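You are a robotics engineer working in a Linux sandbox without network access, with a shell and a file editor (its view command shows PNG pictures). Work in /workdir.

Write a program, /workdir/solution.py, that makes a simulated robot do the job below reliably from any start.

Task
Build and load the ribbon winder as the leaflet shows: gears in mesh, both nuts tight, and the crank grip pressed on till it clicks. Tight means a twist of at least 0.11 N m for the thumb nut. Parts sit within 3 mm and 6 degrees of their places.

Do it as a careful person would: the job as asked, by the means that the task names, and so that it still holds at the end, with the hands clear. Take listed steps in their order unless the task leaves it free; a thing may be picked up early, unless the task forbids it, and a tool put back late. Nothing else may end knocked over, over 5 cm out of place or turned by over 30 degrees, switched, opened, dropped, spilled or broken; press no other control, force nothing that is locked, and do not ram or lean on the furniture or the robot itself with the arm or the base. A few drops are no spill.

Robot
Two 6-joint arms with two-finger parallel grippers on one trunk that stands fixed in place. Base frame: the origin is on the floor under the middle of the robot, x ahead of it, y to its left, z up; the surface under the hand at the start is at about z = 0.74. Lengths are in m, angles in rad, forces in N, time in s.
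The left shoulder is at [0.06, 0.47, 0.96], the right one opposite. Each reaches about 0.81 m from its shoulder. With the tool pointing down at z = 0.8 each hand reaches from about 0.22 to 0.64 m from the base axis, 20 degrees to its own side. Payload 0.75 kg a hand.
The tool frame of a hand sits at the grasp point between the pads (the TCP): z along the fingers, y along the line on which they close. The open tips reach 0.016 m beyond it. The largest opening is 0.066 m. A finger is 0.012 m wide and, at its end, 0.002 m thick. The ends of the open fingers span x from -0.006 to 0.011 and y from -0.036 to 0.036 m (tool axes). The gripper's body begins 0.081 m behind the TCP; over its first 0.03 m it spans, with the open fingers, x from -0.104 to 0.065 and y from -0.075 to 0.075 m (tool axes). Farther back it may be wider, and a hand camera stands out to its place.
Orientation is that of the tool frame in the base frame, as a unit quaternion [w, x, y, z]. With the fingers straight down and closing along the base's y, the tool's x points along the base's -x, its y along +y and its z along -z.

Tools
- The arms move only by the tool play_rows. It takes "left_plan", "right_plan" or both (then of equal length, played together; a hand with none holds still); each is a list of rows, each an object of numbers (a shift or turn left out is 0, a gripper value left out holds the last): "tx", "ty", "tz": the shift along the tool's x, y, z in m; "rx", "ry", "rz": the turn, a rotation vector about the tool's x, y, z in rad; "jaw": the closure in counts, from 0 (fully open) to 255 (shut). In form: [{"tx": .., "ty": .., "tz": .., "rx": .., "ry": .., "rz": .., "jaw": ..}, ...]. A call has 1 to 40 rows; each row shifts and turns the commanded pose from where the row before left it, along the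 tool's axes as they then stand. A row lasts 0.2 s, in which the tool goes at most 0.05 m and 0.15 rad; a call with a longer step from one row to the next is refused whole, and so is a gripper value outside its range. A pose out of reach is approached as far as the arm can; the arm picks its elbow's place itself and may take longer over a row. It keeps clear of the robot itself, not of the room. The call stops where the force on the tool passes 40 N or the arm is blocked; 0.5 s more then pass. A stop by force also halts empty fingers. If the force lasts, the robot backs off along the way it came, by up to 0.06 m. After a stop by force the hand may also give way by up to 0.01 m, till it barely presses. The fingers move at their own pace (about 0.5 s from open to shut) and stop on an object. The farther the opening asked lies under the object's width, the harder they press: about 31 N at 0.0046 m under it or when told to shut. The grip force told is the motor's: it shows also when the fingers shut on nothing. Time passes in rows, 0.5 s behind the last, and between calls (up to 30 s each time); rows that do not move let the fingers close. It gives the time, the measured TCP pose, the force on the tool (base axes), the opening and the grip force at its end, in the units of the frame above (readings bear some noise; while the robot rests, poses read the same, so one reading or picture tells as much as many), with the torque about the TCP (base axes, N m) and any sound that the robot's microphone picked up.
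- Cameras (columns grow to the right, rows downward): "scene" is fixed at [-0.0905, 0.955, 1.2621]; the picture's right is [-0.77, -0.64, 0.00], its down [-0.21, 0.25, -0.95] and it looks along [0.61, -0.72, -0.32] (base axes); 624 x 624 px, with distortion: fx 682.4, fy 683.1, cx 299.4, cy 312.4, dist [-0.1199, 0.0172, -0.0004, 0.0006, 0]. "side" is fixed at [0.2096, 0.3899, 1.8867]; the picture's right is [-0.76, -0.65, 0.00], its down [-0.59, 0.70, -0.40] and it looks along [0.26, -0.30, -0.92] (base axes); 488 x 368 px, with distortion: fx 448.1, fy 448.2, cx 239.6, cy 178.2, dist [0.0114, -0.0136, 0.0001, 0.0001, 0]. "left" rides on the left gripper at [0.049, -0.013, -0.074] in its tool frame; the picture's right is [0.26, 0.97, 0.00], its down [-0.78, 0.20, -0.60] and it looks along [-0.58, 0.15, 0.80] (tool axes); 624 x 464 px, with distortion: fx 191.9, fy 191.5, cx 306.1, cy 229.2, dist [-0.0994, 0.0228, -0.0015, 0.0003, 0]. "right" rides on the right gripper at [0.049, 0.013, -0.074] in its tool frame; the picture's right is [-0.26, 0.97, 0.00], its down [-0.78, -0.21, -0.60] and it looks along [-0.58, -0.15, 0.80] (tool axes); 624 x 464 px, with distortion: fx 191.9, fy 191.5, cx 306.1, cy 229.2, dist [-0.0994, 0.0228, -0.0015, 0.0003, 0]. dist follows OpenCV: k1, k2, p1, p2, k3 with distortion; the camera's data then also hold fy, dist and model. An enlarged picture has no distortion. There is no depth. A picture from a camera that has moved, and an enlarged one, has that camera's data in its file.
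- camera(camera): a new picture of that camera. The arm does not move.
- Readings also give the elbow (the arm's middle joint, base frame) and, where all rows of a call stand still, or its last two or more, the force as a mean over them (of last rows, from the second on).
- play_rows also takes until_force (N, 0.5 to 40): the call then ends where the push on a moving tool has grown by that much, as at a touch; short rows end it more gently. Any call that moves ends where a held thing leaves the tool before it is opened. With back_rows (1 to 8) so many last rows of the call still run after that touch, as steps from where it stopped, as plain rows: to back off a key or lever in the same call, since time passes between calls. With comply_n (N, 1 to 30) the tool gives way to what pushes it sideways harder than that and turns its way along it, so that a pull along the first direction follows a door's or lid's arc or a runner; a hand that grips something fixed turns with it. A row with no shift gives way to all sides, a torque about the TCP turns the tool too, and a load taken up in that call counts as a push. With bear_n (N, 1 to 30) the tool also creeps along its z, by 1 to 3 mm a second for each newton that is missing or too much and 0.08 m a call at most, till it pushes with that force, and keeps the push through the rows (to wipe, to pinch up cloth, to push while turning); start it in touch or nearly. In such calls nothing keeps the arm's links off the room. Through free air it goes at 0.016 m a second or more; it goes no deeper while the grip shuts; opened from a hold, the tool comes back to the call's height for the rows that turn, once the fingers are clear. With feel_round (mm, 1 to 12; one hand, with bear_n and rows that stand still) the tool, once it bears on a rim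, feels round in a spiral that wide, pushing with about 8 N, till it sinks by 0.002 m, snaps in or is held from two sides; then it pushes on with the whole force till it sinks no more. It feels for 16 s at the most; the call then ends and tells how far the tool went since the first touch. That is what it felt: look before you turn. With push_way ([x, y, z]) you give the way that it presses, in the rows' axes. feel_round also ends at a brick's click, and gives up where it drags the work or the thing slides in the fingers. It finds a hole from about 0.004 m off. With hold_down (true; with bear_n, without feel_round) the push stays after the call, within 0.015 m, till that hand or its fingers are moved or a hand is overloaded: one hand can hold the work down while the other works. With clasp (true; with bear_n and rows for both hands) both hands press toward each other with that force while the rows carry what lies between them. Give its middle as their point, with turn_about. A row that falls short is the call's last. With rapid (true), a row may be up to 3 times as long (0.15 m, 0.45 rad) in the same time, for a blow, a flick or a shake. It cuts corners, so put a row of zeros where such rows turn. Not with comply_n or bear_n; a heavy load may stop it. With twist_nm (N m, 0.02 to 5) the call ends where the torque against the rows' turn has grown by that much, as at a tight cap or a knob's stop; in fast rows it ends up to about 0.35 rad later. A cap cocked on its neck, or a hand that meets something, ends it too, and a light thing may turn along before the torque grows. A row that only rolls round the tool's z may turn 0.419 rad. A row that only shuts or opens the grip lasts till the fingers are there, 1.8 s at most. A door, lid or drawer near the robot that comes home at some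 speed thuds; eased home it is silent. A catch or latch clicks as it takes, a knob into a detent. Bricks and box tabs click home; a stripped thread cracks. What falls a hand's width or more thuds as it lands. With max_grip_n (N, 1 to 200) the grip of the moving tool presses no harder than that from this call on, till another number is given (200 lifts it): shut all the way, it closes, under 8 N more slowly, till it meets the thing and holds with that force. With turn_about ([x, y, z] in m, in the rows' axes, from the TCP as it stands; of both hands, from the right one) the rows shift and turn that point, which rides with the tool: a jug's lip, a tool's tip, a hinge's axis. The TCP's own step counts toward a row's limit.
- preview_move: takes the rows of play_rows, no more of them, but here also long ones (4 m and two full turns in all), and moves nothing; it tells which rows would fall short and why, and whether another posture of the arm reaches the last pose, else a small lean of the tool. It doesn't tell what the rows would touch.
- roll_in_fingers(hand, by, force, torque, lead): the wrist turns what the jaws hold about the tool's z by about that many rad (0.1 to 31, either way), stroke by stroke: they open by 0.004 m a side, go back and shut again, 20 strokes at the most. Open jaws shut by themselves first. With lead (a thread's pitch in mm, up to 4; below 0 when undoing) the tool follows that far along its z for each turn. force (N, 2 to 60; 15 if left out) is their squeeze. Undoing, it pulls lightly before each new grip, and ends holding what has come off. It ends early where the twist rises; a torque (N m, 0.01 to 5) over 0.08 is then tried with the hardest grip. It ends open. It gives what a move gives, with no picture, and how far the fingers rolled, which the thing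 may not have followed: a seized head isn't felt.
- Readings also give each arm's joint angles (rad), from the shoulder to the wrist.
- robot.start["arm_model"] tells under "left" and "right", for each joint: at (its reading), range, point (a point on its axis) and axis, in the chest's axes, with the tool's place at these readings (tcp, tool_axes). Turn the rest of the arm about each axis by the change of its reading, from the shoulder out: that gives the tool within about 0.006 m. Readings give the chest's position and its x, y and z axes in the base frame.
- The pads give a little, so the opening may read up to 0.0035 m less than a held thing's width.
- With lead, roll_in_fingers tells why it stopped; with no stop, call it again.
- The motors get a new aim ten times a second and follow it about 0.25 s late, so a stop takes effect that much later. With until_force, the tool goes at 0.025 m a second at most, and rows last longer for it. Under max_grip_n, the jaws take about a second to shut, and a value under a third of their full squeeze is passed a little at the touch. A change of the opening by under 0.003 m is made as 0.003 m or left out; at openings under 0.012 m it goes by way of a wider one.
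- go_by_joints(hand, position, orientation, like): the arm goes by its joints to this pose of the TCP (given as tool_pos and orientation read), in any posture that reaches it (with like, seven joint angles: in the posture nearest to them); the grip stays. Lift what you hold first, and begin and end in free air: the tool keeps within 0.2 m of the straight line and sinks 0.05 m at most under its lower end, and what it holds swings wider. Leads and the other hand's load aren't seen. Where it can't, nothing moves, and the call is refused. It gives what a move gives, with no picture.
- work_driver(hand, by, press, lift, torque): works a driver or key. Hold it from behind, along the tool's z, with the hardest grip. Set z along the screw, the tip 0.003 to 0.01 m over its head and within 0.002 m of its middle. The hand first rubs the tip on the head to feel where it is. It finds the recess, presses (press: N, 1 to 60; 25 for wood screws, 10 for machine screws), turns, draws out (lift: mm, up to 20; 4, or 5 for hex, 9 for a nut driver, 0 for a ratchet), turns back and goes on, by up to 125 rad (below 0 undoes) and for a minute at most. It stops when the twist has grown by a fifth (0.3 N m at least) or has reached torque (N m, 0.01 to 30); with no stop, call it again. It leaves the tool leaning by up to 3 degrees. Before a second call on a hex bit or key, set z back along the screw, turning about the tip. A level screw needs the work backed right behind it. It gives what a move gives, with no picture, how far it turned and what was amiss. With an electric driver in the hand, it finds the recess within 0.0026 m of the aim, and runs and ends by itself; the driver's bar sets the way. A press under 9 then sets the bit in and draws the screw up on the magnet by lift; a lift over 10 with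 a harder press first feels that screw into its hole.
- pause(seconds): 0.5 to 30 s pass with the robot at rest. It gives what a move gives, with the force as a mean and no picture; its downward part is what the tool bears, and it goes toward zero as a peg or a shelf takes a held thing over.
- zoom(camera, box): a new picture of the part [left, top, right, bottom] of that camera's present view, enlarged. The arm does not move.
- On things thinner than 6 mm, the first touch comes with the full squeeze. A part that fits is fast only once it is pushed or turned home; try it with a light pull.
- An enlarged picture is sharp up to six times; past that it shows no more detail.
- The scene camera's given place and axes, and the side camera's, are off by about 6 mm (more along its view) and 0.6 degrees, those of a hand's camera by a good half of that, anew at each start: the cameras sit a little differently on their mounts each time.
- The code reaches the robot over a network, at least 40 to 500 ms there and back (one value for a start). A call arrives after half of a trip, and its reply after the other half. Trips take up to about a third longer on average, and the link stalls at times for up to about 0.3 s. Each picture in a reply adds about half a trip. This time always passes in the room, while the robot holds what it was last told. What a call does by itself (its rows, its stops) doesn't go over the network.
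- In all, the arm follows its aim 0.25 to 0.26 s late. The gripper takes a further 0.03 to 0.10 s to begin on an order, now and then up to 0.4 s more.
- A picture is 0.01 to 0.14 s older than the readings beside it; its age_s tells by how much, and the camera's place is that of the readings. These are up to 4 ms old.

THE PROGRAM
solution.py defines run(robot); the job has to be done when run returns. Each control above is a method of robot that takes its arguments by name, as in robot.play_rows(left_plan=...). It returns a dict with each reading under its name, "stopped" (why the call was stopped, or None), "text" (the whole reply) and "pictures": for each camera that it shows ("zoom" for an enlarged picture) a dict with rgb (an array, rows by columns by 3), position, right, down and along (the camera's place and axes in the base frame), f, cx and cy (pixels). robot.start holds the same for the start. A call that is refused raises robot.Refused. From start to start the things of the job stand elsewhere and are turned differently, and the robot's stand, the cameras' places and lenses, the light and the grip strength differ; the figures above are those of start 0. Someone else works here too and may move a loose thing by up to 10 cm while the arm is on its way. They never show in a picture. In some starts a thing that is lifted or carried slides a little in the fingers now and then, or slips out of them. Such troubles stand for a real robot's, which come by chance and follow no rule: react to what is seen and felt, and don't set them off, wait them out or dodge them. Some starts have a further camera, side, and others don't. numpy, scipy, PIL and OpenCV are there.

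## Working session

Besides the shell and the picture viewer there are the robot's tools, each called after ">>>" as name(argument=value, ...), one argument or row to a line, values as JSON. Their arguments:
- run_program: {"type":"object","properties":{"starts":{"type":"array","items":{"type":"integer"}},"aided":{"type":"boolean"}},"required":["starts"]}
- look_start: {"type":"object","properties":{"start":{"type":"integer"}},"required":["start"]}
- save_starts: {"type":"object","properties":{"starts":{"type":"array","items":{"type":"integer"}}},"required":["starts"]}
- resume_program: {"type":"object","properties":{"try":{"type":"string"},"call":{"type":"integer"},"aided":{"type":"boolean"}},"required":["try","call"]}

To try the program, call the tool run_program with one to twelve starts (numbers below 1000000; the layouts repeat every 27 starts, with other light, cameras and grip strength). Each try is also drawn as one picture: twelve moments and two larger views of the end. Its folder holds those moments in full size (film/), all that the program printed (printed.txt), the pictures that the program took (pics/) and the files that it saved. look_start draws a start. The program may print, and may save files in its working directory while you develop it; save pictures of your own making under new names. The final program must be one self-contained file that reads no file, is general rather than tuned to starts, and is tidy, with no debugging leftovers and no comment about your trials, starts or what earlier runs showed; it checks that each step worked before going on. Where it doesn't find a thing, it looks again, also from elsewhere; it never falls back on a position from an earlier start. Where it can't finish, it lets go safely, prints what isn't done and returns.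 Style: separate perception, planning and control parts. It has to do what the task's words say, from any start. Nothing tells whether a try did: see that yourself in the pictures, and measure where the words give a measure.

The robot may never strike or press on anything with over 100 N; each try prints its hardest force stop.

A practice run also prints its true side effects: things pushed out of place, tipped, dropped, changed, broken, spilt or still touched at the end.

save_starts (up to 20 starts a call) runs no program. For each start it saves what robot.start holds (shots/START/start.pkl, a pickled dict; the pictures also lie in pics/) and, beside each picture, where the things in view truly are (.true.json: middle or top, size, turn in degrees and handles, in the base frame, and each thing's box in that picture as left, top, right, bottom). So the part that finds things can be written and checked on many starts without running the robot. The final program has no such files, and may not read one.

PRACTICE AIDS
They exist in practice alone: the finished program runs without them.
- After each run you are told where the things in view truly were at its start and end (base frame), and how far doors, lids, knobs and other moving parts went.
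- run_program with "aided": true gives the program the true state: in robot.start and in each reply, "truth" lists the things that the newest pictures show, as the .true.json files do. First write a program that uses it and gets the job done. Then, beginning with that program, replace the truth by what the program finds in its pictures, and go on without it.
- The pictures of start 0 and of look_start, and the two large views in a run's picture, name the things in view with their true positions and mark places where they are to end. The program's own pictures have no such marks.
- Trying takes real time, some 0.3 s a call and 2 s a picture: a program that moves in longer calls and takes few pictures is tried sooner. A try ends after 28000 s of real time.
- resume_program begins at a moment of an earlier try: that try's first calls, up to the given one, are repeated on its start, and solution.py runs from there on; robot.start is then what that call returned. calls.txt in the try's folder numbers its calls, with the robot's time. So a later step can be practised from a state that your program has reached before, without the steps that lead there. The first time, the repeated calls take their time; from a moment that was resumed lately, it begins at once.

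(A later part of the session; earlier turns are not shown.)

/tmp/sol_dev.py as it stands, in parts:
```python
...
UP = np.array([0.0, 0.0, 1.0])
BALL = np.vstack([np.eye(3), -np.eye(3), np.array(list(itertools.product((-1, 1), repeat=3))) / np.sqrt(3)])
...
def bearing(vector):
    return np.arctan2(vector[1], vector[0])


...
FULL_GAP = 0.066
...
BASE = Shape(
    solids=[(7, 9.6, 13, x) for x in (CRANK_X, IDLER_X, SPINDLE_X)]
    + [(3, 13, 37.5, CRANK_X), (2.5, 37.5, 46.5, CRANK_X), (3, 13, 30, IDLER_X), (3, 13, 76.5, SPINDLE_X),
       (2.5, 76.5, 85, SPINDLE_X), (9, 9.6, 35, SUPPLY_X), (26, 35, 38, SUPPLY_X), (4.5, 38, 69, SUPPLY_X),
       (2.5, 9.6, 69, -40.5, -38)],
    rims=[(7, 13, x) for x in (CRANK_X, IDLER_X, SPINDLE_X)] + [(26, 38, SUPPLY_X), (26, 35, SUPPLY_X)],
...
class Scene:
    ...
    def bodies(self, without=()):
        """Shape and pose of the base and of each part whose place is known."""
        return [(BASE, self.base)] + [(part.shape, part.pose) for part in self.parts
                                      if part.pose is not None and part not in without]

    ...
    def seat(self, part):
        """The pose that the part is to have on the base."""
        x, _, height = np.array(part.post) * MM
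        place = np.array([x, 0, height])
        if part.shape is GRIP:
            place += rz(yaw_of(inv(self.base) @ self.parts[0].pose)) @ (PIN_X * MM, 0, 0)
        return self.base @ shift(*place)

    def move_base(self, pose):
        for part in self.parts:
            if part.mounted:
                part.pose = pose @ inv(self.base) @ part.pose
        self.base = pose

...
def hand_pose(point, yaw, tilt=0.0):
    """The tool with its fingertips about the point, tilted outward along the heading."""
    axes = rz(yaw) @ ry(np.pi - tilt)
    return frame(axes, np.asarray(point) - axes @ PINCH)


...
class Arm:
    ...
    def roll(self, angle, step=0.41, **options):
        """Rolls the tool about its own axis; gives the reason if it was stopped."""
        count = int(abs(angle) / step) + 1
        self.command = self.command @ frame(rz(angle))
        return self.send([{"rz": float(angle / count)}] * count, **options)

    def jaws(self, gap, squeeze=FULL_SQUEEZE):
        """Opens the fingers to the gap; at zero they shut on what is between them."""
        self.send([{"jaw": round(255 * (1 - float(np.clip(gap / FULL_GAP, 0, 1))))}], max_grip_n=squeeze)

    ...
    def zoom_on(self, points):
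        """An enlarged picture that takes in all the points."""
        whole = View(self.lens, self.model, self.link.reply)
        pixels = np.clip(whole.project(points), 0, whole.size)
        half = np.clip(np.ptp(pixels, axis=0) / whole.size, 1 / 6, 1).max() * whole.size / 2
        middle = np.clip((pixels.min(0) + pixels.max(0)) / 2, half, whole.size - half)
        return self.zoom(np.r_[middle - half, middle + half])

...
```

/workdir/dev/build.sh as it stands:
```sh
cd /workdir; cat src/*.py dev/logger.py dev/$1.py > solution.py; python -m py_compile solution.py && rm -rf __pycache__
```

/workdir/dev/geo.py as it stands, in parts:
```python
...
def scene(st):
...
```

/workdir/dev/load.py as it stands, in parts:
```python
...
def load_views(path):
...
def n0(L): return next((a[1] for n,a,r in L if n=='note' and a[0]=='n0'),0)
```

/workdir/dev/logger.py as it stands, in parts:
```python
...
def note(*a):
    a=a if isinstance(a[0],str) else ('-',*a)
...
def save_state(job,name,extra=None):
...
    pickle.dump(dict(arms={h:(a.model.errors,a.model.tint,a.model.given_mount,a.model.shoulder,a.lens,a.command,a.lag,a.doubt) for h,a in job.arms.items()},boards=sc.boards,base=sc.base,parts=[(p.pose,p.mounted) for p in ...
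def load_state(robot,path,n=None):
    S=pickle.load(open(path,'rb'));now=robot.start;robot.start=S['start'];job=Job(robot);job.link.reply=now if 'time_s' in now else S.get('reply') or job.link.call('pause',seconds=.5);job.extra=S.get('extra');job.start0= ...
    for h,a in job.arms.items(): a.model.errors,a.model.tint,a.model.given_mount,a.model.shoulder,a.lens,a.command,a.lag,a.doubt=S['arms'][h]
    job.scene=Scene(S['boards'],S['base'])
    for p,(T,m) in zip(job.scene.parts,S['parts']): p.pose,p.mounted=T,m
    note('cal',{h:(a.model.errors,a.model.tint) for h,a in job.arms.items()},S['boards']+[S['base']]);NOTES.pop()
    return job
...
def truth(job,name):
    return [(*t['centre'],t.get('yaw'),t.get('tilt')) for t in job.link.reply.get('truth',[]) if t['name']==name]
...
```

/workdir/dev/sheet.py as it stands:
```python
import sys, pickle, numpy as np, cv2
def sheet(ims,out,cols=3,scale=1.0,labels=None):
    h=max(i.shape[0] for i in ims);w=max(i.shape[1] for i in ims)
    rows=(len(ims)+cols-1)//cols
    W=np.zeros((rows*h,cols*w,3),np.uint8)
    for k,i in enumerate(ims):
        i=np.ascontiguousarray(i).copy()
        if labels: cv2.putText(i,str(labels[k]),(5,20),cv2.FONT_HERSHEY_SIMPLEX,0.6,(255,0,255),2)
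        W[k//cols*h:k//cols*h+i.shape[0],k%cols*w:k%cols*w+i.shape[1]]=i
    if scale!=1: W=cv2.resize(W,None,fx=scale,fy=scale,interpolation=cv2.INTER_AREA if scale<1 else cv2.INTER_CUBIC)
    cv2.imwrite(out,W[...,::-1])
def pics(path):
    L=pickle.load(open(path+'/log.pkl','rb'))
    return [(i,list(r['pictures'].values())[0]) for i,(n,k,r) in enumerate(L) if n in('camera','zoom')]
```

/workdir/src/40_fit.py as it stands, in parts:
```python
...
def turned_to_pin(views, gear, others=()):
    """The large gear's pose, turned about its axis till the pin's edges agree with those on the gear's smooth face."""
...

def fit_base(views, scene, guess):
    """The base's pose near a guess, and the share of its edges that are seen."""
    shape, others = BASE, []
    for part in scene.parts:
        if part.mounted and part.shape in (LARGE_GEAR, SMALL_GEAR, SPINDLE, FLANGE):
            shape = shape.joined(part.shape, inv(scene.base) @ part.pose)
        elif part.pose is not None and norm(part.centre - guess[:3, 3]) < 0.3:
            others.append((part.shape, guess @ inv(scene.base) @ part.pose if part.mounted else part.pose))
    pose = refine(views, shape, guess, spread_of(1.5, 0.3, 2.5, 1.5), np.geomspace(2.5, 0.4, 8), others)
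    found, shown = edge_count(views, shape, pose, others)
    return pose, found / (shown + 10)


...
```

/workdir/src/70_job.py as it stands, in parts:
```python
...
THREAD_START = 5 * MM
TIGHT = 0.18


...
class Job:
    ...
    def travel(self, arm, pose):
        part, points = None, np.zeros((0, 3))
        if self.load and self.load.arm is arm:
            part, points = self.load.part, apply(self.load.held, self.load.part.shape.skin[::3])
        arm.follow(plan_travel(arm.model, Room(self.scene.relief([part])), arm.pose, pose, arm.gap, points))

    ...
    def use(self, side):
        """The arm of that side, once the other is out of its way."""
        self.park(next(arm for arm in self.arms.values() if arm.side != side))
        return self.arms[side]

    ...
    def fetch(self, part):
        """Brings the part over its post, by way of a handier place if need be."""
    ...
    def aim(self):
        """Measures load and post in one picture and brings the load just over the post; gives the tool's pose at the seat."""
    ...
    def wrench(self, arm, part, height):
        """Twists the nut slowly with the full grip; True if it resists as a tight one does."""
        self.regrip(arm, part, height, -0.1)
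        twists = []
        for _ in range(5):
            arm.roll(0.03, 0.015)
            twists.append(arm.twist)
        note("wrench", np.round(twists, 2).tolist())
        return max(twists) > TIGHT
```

View /tmp/a.png

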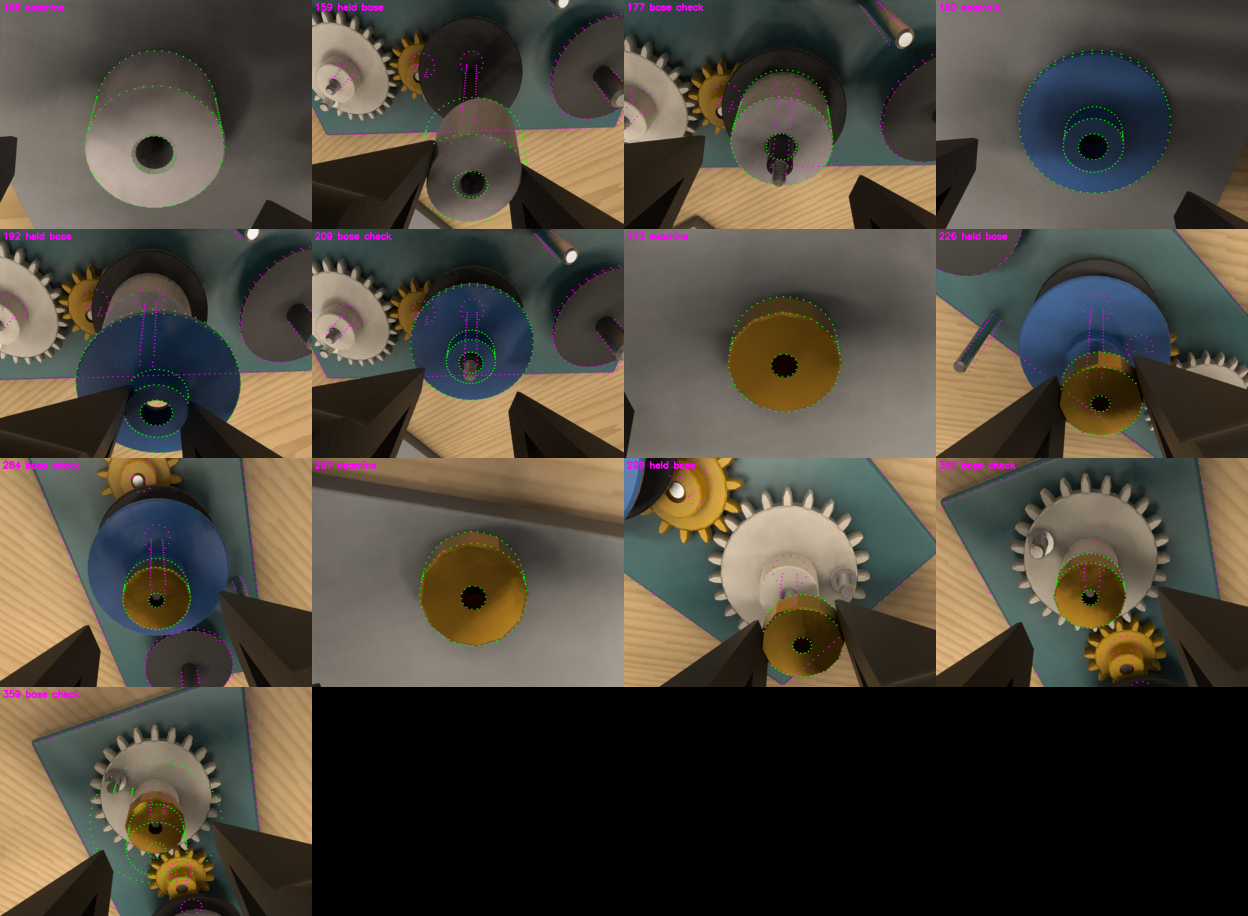

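```bash
cd /workdir; cat > dev/t.py <<'E'
from load import *
M,V,poses,L=load_views('runs/024_start1');n=n0(L)
for nm,a,r in L:
    if nm in('note','start'): continue
    n+=1
    if (266<=n<=283 or 339<=n<=356) and 'time_s' in r:
        t=[(*x['centre'],x.get('yaw')) for x in r.get('truth',[]) if x['name'] in('thumb nut','winder base')]
        print(n,r['time_s'],len(a['right_plan']),r['right_joint angles'][6],r['right_finger_gap'],r['right_gripper_force'],r['right_ft_torque'][2],r['right_wrist_force'],[x for x in t if x[0]<.4])
E
python dev/t.py
```

```text
266 532.0 1 -2.559 0.0238 28.1 0.0 [6.5, 10.6, 3.4] [(0.376, -0.015, 0.783, -123.0), (0.38, -0.01, 0.824, 86.0)]
267 535.3 13 2.608 0.0238 27.8 0.04 [1.0, 1.4, 0.0] [(0.376, -0.016, 0.783, -124.0), (0.38, -0.01, 0.823, 151.0)]
268 536.4 1 2.621 0.0347 0.1 0.0 [5.0, 7.6, -0.2] [(0.376, -0.016, 0.783, -124.0), (0.38, -0.01, 0.823, 150.0)]
269 539.9 13 -2.566 0.0347 0.0 -0.04 [4.7, 7.6, -0.5] [(0.376, -0.016, 0.783, -124.0), (0.38, -0.01, 0.823, 150.0)]
270 541.3 4 -2.569 0.0347 0.1 -0.01 [-2.9, -4.4, -2.2] [(0.376, -0.016, 0.783, -124.0), (0.38, -0.01, 0.823, 150.0)]
271 542.5 1 -2.569 0.0238 27.3 0.03 [-3.7, -5.5, 0.3] [(0.376, -0.016, 0.783, -124.0), (0.38, -0.01, 0.823, 150.0)]
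272 544.3 13 -0.853 0.0238 27.4 -0.16 [3.6, 6.4, 1.7] [(0.376, -0.016, 0.783, -124.0), (0.38, -0.01, 0.823, 60.0)]
273 545.4 1 -0.881 0.0343 0.0 -0.01 [0.7, 1.4, 0.2] [(0.376, -0.016, 0.783, -124.0), (0.38, -0.01, 0.823, 61.0)]
274 546.5 2 -0.093 0.0343 0.1 0.02 [0.3, -0.6, -0.1] [(0.376, -0.016, 0.783, -124.0), (0.38, -0.01, 0.823, 61.0)]
275 548.2 4 -0.133 0.0343 0.0 -0.01 [5.1, 7.5, -0.3] [(0.376, -0.016, 0.783, -124.0), (0.38, -0.01, 0.823, 61.0)]
276 549.3 1 -0.131 0.0234 27.5 -0.01 [5.7, 8.5, 0.2] [(0.376, -0.016, 0.783, -124.0), (0.38, -0.01, 0.823, 61.0)]
277 550.6 3 -0.108 0.0234 28.2 0.13 [0.8, 1.3, -0.3] [(0.376, -0.016, 0.783, -124.0), (0.38, -0.01, 0.823, 60.0)]
278 551.9 3 -0.082 0.0234 28.4 0.11 [-4.6, -6.1, -3.5] [(0.376, -0.016, 0.783, -124.0), (0.38, -0.01, 0.823, 60.0)]
279 553.1 3 -0.056 0.0234 28.3 0.16 [-3.2, -3.9, -0.4] [(0.376, -0.016, 0.783, -124.0), (0.38, -0.01, 0.823, 60.0)]
280 554.4 3 -0.024 0.0234 27.8 0.17 [1.0, 0.0, -0.5] [(0.376, -0.016, 0.783, -124.0), (0.379, -0.011, 0.823, 60.0)]
281 555.7 3 0.005 0.0234 27.9 0.19 [5.1, 7.0, 1.5] [(0.376, -0.016, 0.783, -124.0), (0.379, -0.011, 0.823, 59.0)]
282 556.7 1 0.019 0.0406 0.0 0.03 [4.8, 7.7, -1.3] [(0.376, -0.016, 0.783, -124.0), (0.379, -0.011, 0.823, 59.0)]
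283 559.0 8 0.012 0.0406 0.1 -0.02 [6.1, 7.9, 0.9] [(0.376, -0.016, 0.783, -124.0), (0.379, -0.011, 0.823, 59.0)]
339 667.2 1 -2.555 0.0234 28.1 0.02 [-1.0, -2.3, 0.3] [(0.375, -0.018, 0.783, -124.0), (0.335, -0.078, 0.785, -153.0), (0.379, -0.012, 0.823, 60.0)]
340 670.5 13 2.609 0.0234 28.1 0.04 [1.0, 2.3, 0.5] [(0.375, -0.018, 0.783, -124.0), (0.335, -0.078, 0.784, -89.0), (0.379, -0.012, 0.823, 60.0)]
341 671.4 1 2.623 0.0343 0.0 0.0 [-0.4, -0.1, -1.9] [(0.375, -0.018, 0.783, -124.0), (0.335, -0.078, 0.784, -90.0), (0.379, -0.012, 0.823, 60.0)]
342 674.8 13 -2.567 0.0343 0.1 -0.02 [-2.3, -3.3, -1.2] [(0.375, -0.018, 0.783, -124.0), (0.335, -0.078, 0.784, -90.0), (0.379, -0.012, 0.823, 60.0)]
343 676.3 4 -2.574 0.0343 0.1 -0.01 [-0.9, -2.2, -0.7] [(0.375, -0.018, 0.783, -124.0), (0.335, -0.078, 0.784, -90.0), (0.379, -0.012, 0.823, 60.0)]
344 677.4 1 -2.573 0.0238 28.2 0.03 [0.6, -0.2, -0.4] [(0.375, -0.018, 0.783, -124.0), (0.335, -0.078, 0.784, -89.0), (0.379, -0.012, 0.823, 60.0)]
345 679.4 13 -0.579 0.0234 28.0 -0.11 [0.7, 3.1, 1.5] [(0.375, -0.018, 0.783, -124.0), (0.335, -0.078, 0.784, 179.0), (0.379, -0.012, 0.823, 60.0)]
346 680.4 1 -0.593 0.0343 0.1 0.0 [0.6, 1.5, 0.7] [(0.375, -0.018, 0.783, -124.0), (0.335, -0.078, 0.784, 179.0), (0.379, -0.012, 0.823, 60.0)]
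347 681.5 2 -0.077 0.0343 0.1 -0.05 [-1.2, -2.9, -0.3] [(0.375, -0.018, 0.783, -124.0), (0.335, -0.078, 0.784, 179.0), (0.379, -0.012, 0.823, 60.0)]
348 683.0 4 -0.058 0.0343 0.1 -0.02 [-1.7, -1.9, -0.5] [(0.375, -0.018, 0.783, -124.0), (0.335, -0.078, 0.784, 179.0), (0.379, -0.012, 0.823, 60.0)]
349 684.1 1 -0.054 0.0234 28.2 0.03 [3.8, 3.6, 0.6] [(0.375, -0.018, 0.783, -124.0), (0.335, -0.078, 0.784, 179.0), (0.378, -0.012, 0.823, 59.0)]
350 685.4 3 -0.035 0.0234 28.3 0.16 [-0.8, -1.8, 1.2] [(0.375, -0.018, 0.783, -124.0), (0.335, -0.078, 0.784, 178.0), (0.378, -0.012, 0.823, 59.0)]
351 686.6 3 -0.003 0.0234 28.0 0.19 [1.8, 1.1, 0.2] [(0.375, -0.018, 0.783, -124.0), (0.335, -0.078, 0.784, 176.0), (0.378, -0.012, 0.823, 59.0)]
352 687.9 3 0.019 0.0234 27.9 0.18 [2.4, 2.3, -0.3] [(0.375, -0.018, 0.783, -124.0), (0.335, -0.078, 0.784, 175.0), (0.378, -0.012, 0.823, 59.0)]
353 689.2 3 0.049 0.0234 28.1 0.24 [2.5, 0.6, 0.9] [(0.375, -0.018, 0.783, -124.0), (0.335, -0.078, 0.784, 173.0), (0.378, -0.012, 0.823, 59.0)]
354 690.5 3 0.077 0.0234 28.2 0.21 [3.7, 2.9, -0.1] [(0.375, -0.018, 0.783, -124.0), (0.335, -0.078, 0.784, 172.0), (0.378, -0.012, 0.823, 59.0)]
355 691.6 1 0.087 0.0406 0.0 0.03 [1.7, 4.1, 0.2] [(0.375, -0.018, 0.783, -124.0), (0.335, -0.078, 0.784, 172.0), (0.378, -0.012, 0.823, 59.0)]
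356 693.9 8 0.091 0.0406 0.0 -0.04 [0.1, 0.6, -0.5] [(0.375, -0.018, 0.783, -124.0), (0.335, -0.078, 0.784, 172.0), (0.378, -0.012, 0.823, 59.0)]
```

```bash
cd /workdir; python - <<'E'
s=open('src/70_job.py').read()
a=s.index('        twists = []\n')
s=s[:a]+'''        most = 0
        for _ in range(12):
            arm.roll(0.03, 0.015)
            most = max(most, arm.twist)
            if most > FIRM:
                break
        note("wrench", most, _)
        return most > TIGHT

    # ---- the crank grip ----

    def measure_pin(self):
        """Finds how the large gear is turned, from two sides."""
        gear, arm, views = self.scene.parts[0], self.use("right"), []
        arm.jaws(FULL_GAP)
        for turn in (-0.9, 0.9):
            self.travel(arm, hand_pose(gear.centre + 0.045 * UP, bearing(gear.centre - arm.model.shoulder) + turn))
            views.append(arm.zoom_on(gear.centre + 0.045 * BALL))
        self.scene.move_base(fit_base(views, self.scene, self.scene.base)[0])
        gear.pose = fit_pin(views, self.scene, gear)
        note("check", gear.name, gear.pose)
'''
s=s.replace("TIGHT = 0.18\n","TIGHT, FIRM = 0.18, 0.25\n")
open('src/70_job.py','w').write(s)
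s=open('src/40_fit.py').read()
s=s.replace('''def fit_base(views, scene, guess):''','''def fit_pin(views, scene, gear):
    """The pose of the mounted large gear, turned exactly as its pin shows."""
    others = [body for body in scene.bodies([gear]) if body[0] is not BASE]
    return turned_to_pin(views, gear.pose, others)


def fit_base(views, scene, guess):''')
open('src/40_fit.py','w').write(s)
E
cat > dev/e17.py <<'E'
@guarded
def run(robot):
    job=load_state(robot,'/workdir/runs/024_start1/state_crank_nut.pkl');P=job.scene.parts;g=P[0]
    job.measure_pin();note(truth(job,g.name));save_state(job,'pin')
    job.fetch(P[7]);seated=job.aim();note(truth(job,P[7].name),truth(job,g.name),job.scene.seat(P[7]));L=job.load
    save_state(job,'offer',(L.arm.side,L.width,L.held,seated))
E
sh dev/build.sh e17
```

```text
(no output)
```

>>> resume_program(
  try="024_start1",
  call=357,
  aided=true,
)

```text
start 1: the program ran to its end; ended at 776 s after 38 calls; force stops 0; side effects: none; picture: runs/025_start1/film.png
truly, at the start (base frame, m): winder base middle [0.545, 0.011, 0.783], turned -114.0 degrees; large gear middle [0.615, -0.205, 0.766], turned -90.0 degrees; small gear middle [0.62, -0.31, 0.763], turned -90.0 degrees; geared spindle middle [0.62, 0.248, 0.785], turned -88.0 degrees; empty core middle [0.532, 0.243, 0.766], turned -96.0 degrees; top flange middle [0.616, 0.353, 0.76], turned -88.0 degrees; supply roll middle [0.537, 0.33, 0.766], turned -104.0 degrees; thumb nut middle [0.44, -0.257, 0.76], turned -3.0 degrees; thumb nut middle [0.532, -0.26, 0.76], turned -123.0 degrees; crank grip middle [0.385, -0.268, 0.747], turned -176.0 degrees; gear board middle [0.555, -0.25, 0.747], turned -90.0 degrees; spool board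 middle [0.553, 0.296, 0.747], turned -88.0 degrees
truly, at the end (base frame, m): winder base middle [0.374, -0.022, 0.783], turned -124.0 degrees; large gear middle [0.334, -0.082, 0.765], turned -6.0 degrees; small gear middle [0.361, -0.042, 0.762], turned -167.0 degrees; geared spindle middle [0.378, -0.016, 0.784], turned 36.0 degrees; empty core middle [0.378, -0.016, 0.79], turned 28.0 degrees; top flange middle [0.378, -0.016, 0.809], turned 3.0 degrees; supply roll middle [0.537, 0.33, 0.766], turned -104.0 degrees; thumb nut middle [0.439, -0.256, 0.76], turned -3.0 degrees; thumb nut middle [0.378, -0.017, 0.823], turned 54.0 degrees; crank grip middle [0.392, -0.282, 0.747], turned 134.0 degrees; gear board middle [0.554, -0.249, 0.747], turned -90.0 degrees; hair clip box middle [0.31, -0.655, 0.756], turned -90.0 degrees; spool board middle [0.553, 0.296, 0.747], turned -88.0 degrees; satin petal box middle [0.21, -0.655, 0.755], turned -91.0 degrees; label feeder middle [0.441, -0.7, 0.777], turned -90.0 degrees
Traceback (most recent call last):
  File "solution.py", line 1968, in run
    try: f(Logger(robot))
         ~^^^^^^^^^^^^^^^
  File "solution.py", line 1978, in run
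    job.fetch(P[7]);seated=job.aim();note(truth(job,P[7].name),truth(job,g.name),job.scene.seat(P[7]));L=job.load
    ~~~~~~~~~^^^^^^
  File "solution.py", line 1761, in fetch
    self.stage(part)
    ~~~~~~~~~~^^^^^^
  File "solution.py", line 1710, in stage
    move = self.take(part, lambda: plan_staging(self.scene, self.models, part, keep_out))
  File "solution.py", line 1656, in take
    self.pinch(self.use(move.side), part, move)
    ~~~~~~~~~~^^^^^^^^^^^^^^^^^^^^^^^^^^^^^^^^^
  File "solution.py", line 1673, in pinch
    raise Trouble(f"the {part.name} was missed")
<run_path>.Trouble: the crank grip was missed
```

```bash
cd /workdir; ls; ls runs | tail -8; wc -l src/*.py; cat dev/logger.py; cat dev/e17.py
```

```text
dev
pics
runs
shots
solution.py
src
start0
018_start1
019_start1
020_start1
021_start1
022_start1
023_start1
024_start1
025_start1
  113 src/00_head.py
  134 src/10_arm.py
  183 src/20_shapes.py
   94 src/25_scene.py
  154 src/30_view.py
  133 src/35_calib.py
  237 src/40_fit.py
  272 src/50_plan.py
  196 src/60_control.py
  410 src/70_job.py
 1926 total

import pickle
LOG=[]
class Logger:
    def __init__(s,robot):
        s._r=robot;s.start=robot.start;s.Refused=robot.Refused;LOG.append(('start',{},robot.start));s.n=0
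    def __getattr__(s,n):
        def f(**k):
            r=getattr(s._r,n)(**k);LOG.append((n,k,r));s.n+=1;return r
        return f
def _f(a):
    if isinstance(a,np.ndarray) and a.shape==(4,4): return '<%.1f %.1f %.1f y%.0f l%.1f>'%(*(a[:3,3]/MM),yaw_of(a)/DEG,lean_of(a)/DEG)
    if isinstance(a,np.ndarray) and a.shape==(6,): return '(%.1f %.1f %.1f|%.1f %.1f %.1f)'%(*(a[:3]/DEG),*(a[3:]/MM))
    if isinstance(a,np.ndarray) and a.shape==(3,): return '[%.1f %.1f %.1f]'%tuple(a/MM if abs(a).max()<.2 else a)
    if isinstance(a,float): return '%.4g'%a
    return str(a)
NOTES=[];N0=[0]
def ncalls(): return N0[0]+sum(l[0] not in('note','start') for l in LOG)
def note(*a):
    a=a if isinstance(a[0],str) else ('-',*a)
    LOG.append(('note',a,None));NOTES.append('%d %s'%(ncalls(),' '.join(map(_f,a))))
def dump():
    pickle.dump(LOG,open('log.pkl','wb'));open('notes.txt','w').write('\n'.join(NOTES)+'\n')
def save_state(job,name,extra=None):
    n=ncalls();sc=job.scene;note('state',name)
    pickle.dump(dict(arms={h:(a.model.errors,a.model.tint,a.model.given_mount,a.model.shoulder,a.lens,a.command,a.lag,a.doubt) for h,a in job.arms.items()},boards=sc.boards,base=sc.base,parts=[(p.pose,p.mounted) for p in sc.parts],start=job.start0,n=n,extra=extra,reply=job.link.reply),open('state_%s.pkl'%name,'wb'))
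def load_state(robot,path,n=None):
    S=pickle.load(open(path,'rb'));now=robot.start;robot.start=S['start'];job=Job(robot);job.link.reply=now if 'time_s' in now else S.get('reply') or job.link.call('pause',seconds=.5);job.extra=S.get('extra');job.start0=S['start'];LOG[0]=('start',{},S['start']);LOG.append(('pause',{},job.link.reply));N0[0]=S.get('n',n)-1;note('n0',N0[0]);NOTES.pop()
    for h,a in job.arms.items(): a.model.errors,a.model.tint,a.model.given_mount,a.model.shoulder,a.lens,a.command,a.lag,a.doubt=S['arms'][h]
    job.scene=Scene(S['boards'],S['base'])
    for p,(T,m) in zip(job.scene.parts,S['parts']): p.pose,p.mounted=T,m
    note('cal',{h:(a.model.errors,a.model.tint) for h,a in job.arms.items()},S['boards']+[S['base']]);NOTES.pop()
    return job
def begin(robot):
    job=Job(robot);job.start0=robot.start;job.survey()
    note('cal',{h:(a.model.errors,a.model.tint) for h,a in job.arms.items()},job.scene.boards+[job.scene.base]);NOTES.pop();save_state(job,'survey');return job

def truth(job,name):
    return [(*t['centre'],t.get('yaw'),t.get('tilt')) for t in job.link.reply.get('truth',[]) if t['name']==name]
def guarded(f):
    def run(robot):
        try: f(Logger(robot))
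        except Exception:
            import traceback;print(traceback.format_exc()[-900:])
        finally: dump()
    return run
def extra_text(r): return [l for l in r['text'].split('\n') if not l.startswith(('left_','right_','chest','time_s')) and 'joints allow' not in l]
@guarded
def run(robot):
    job=load_state(robot,'/workdir/runs/024_start1/state_crank_nut.pkl');P=job.scene.parts;g=P[0]
    job.measure_pin();note(truth(job,g.name));save_state(job,'pin')
    job.fetch(P[7]);seated=job.aim();note(truth(job,P[7].name),truth(job,g.name),job.scene.seat(P[7]));L=job.load
    save_state(job,'offer',(L.arm.side,L.width,L.held,seated))
```

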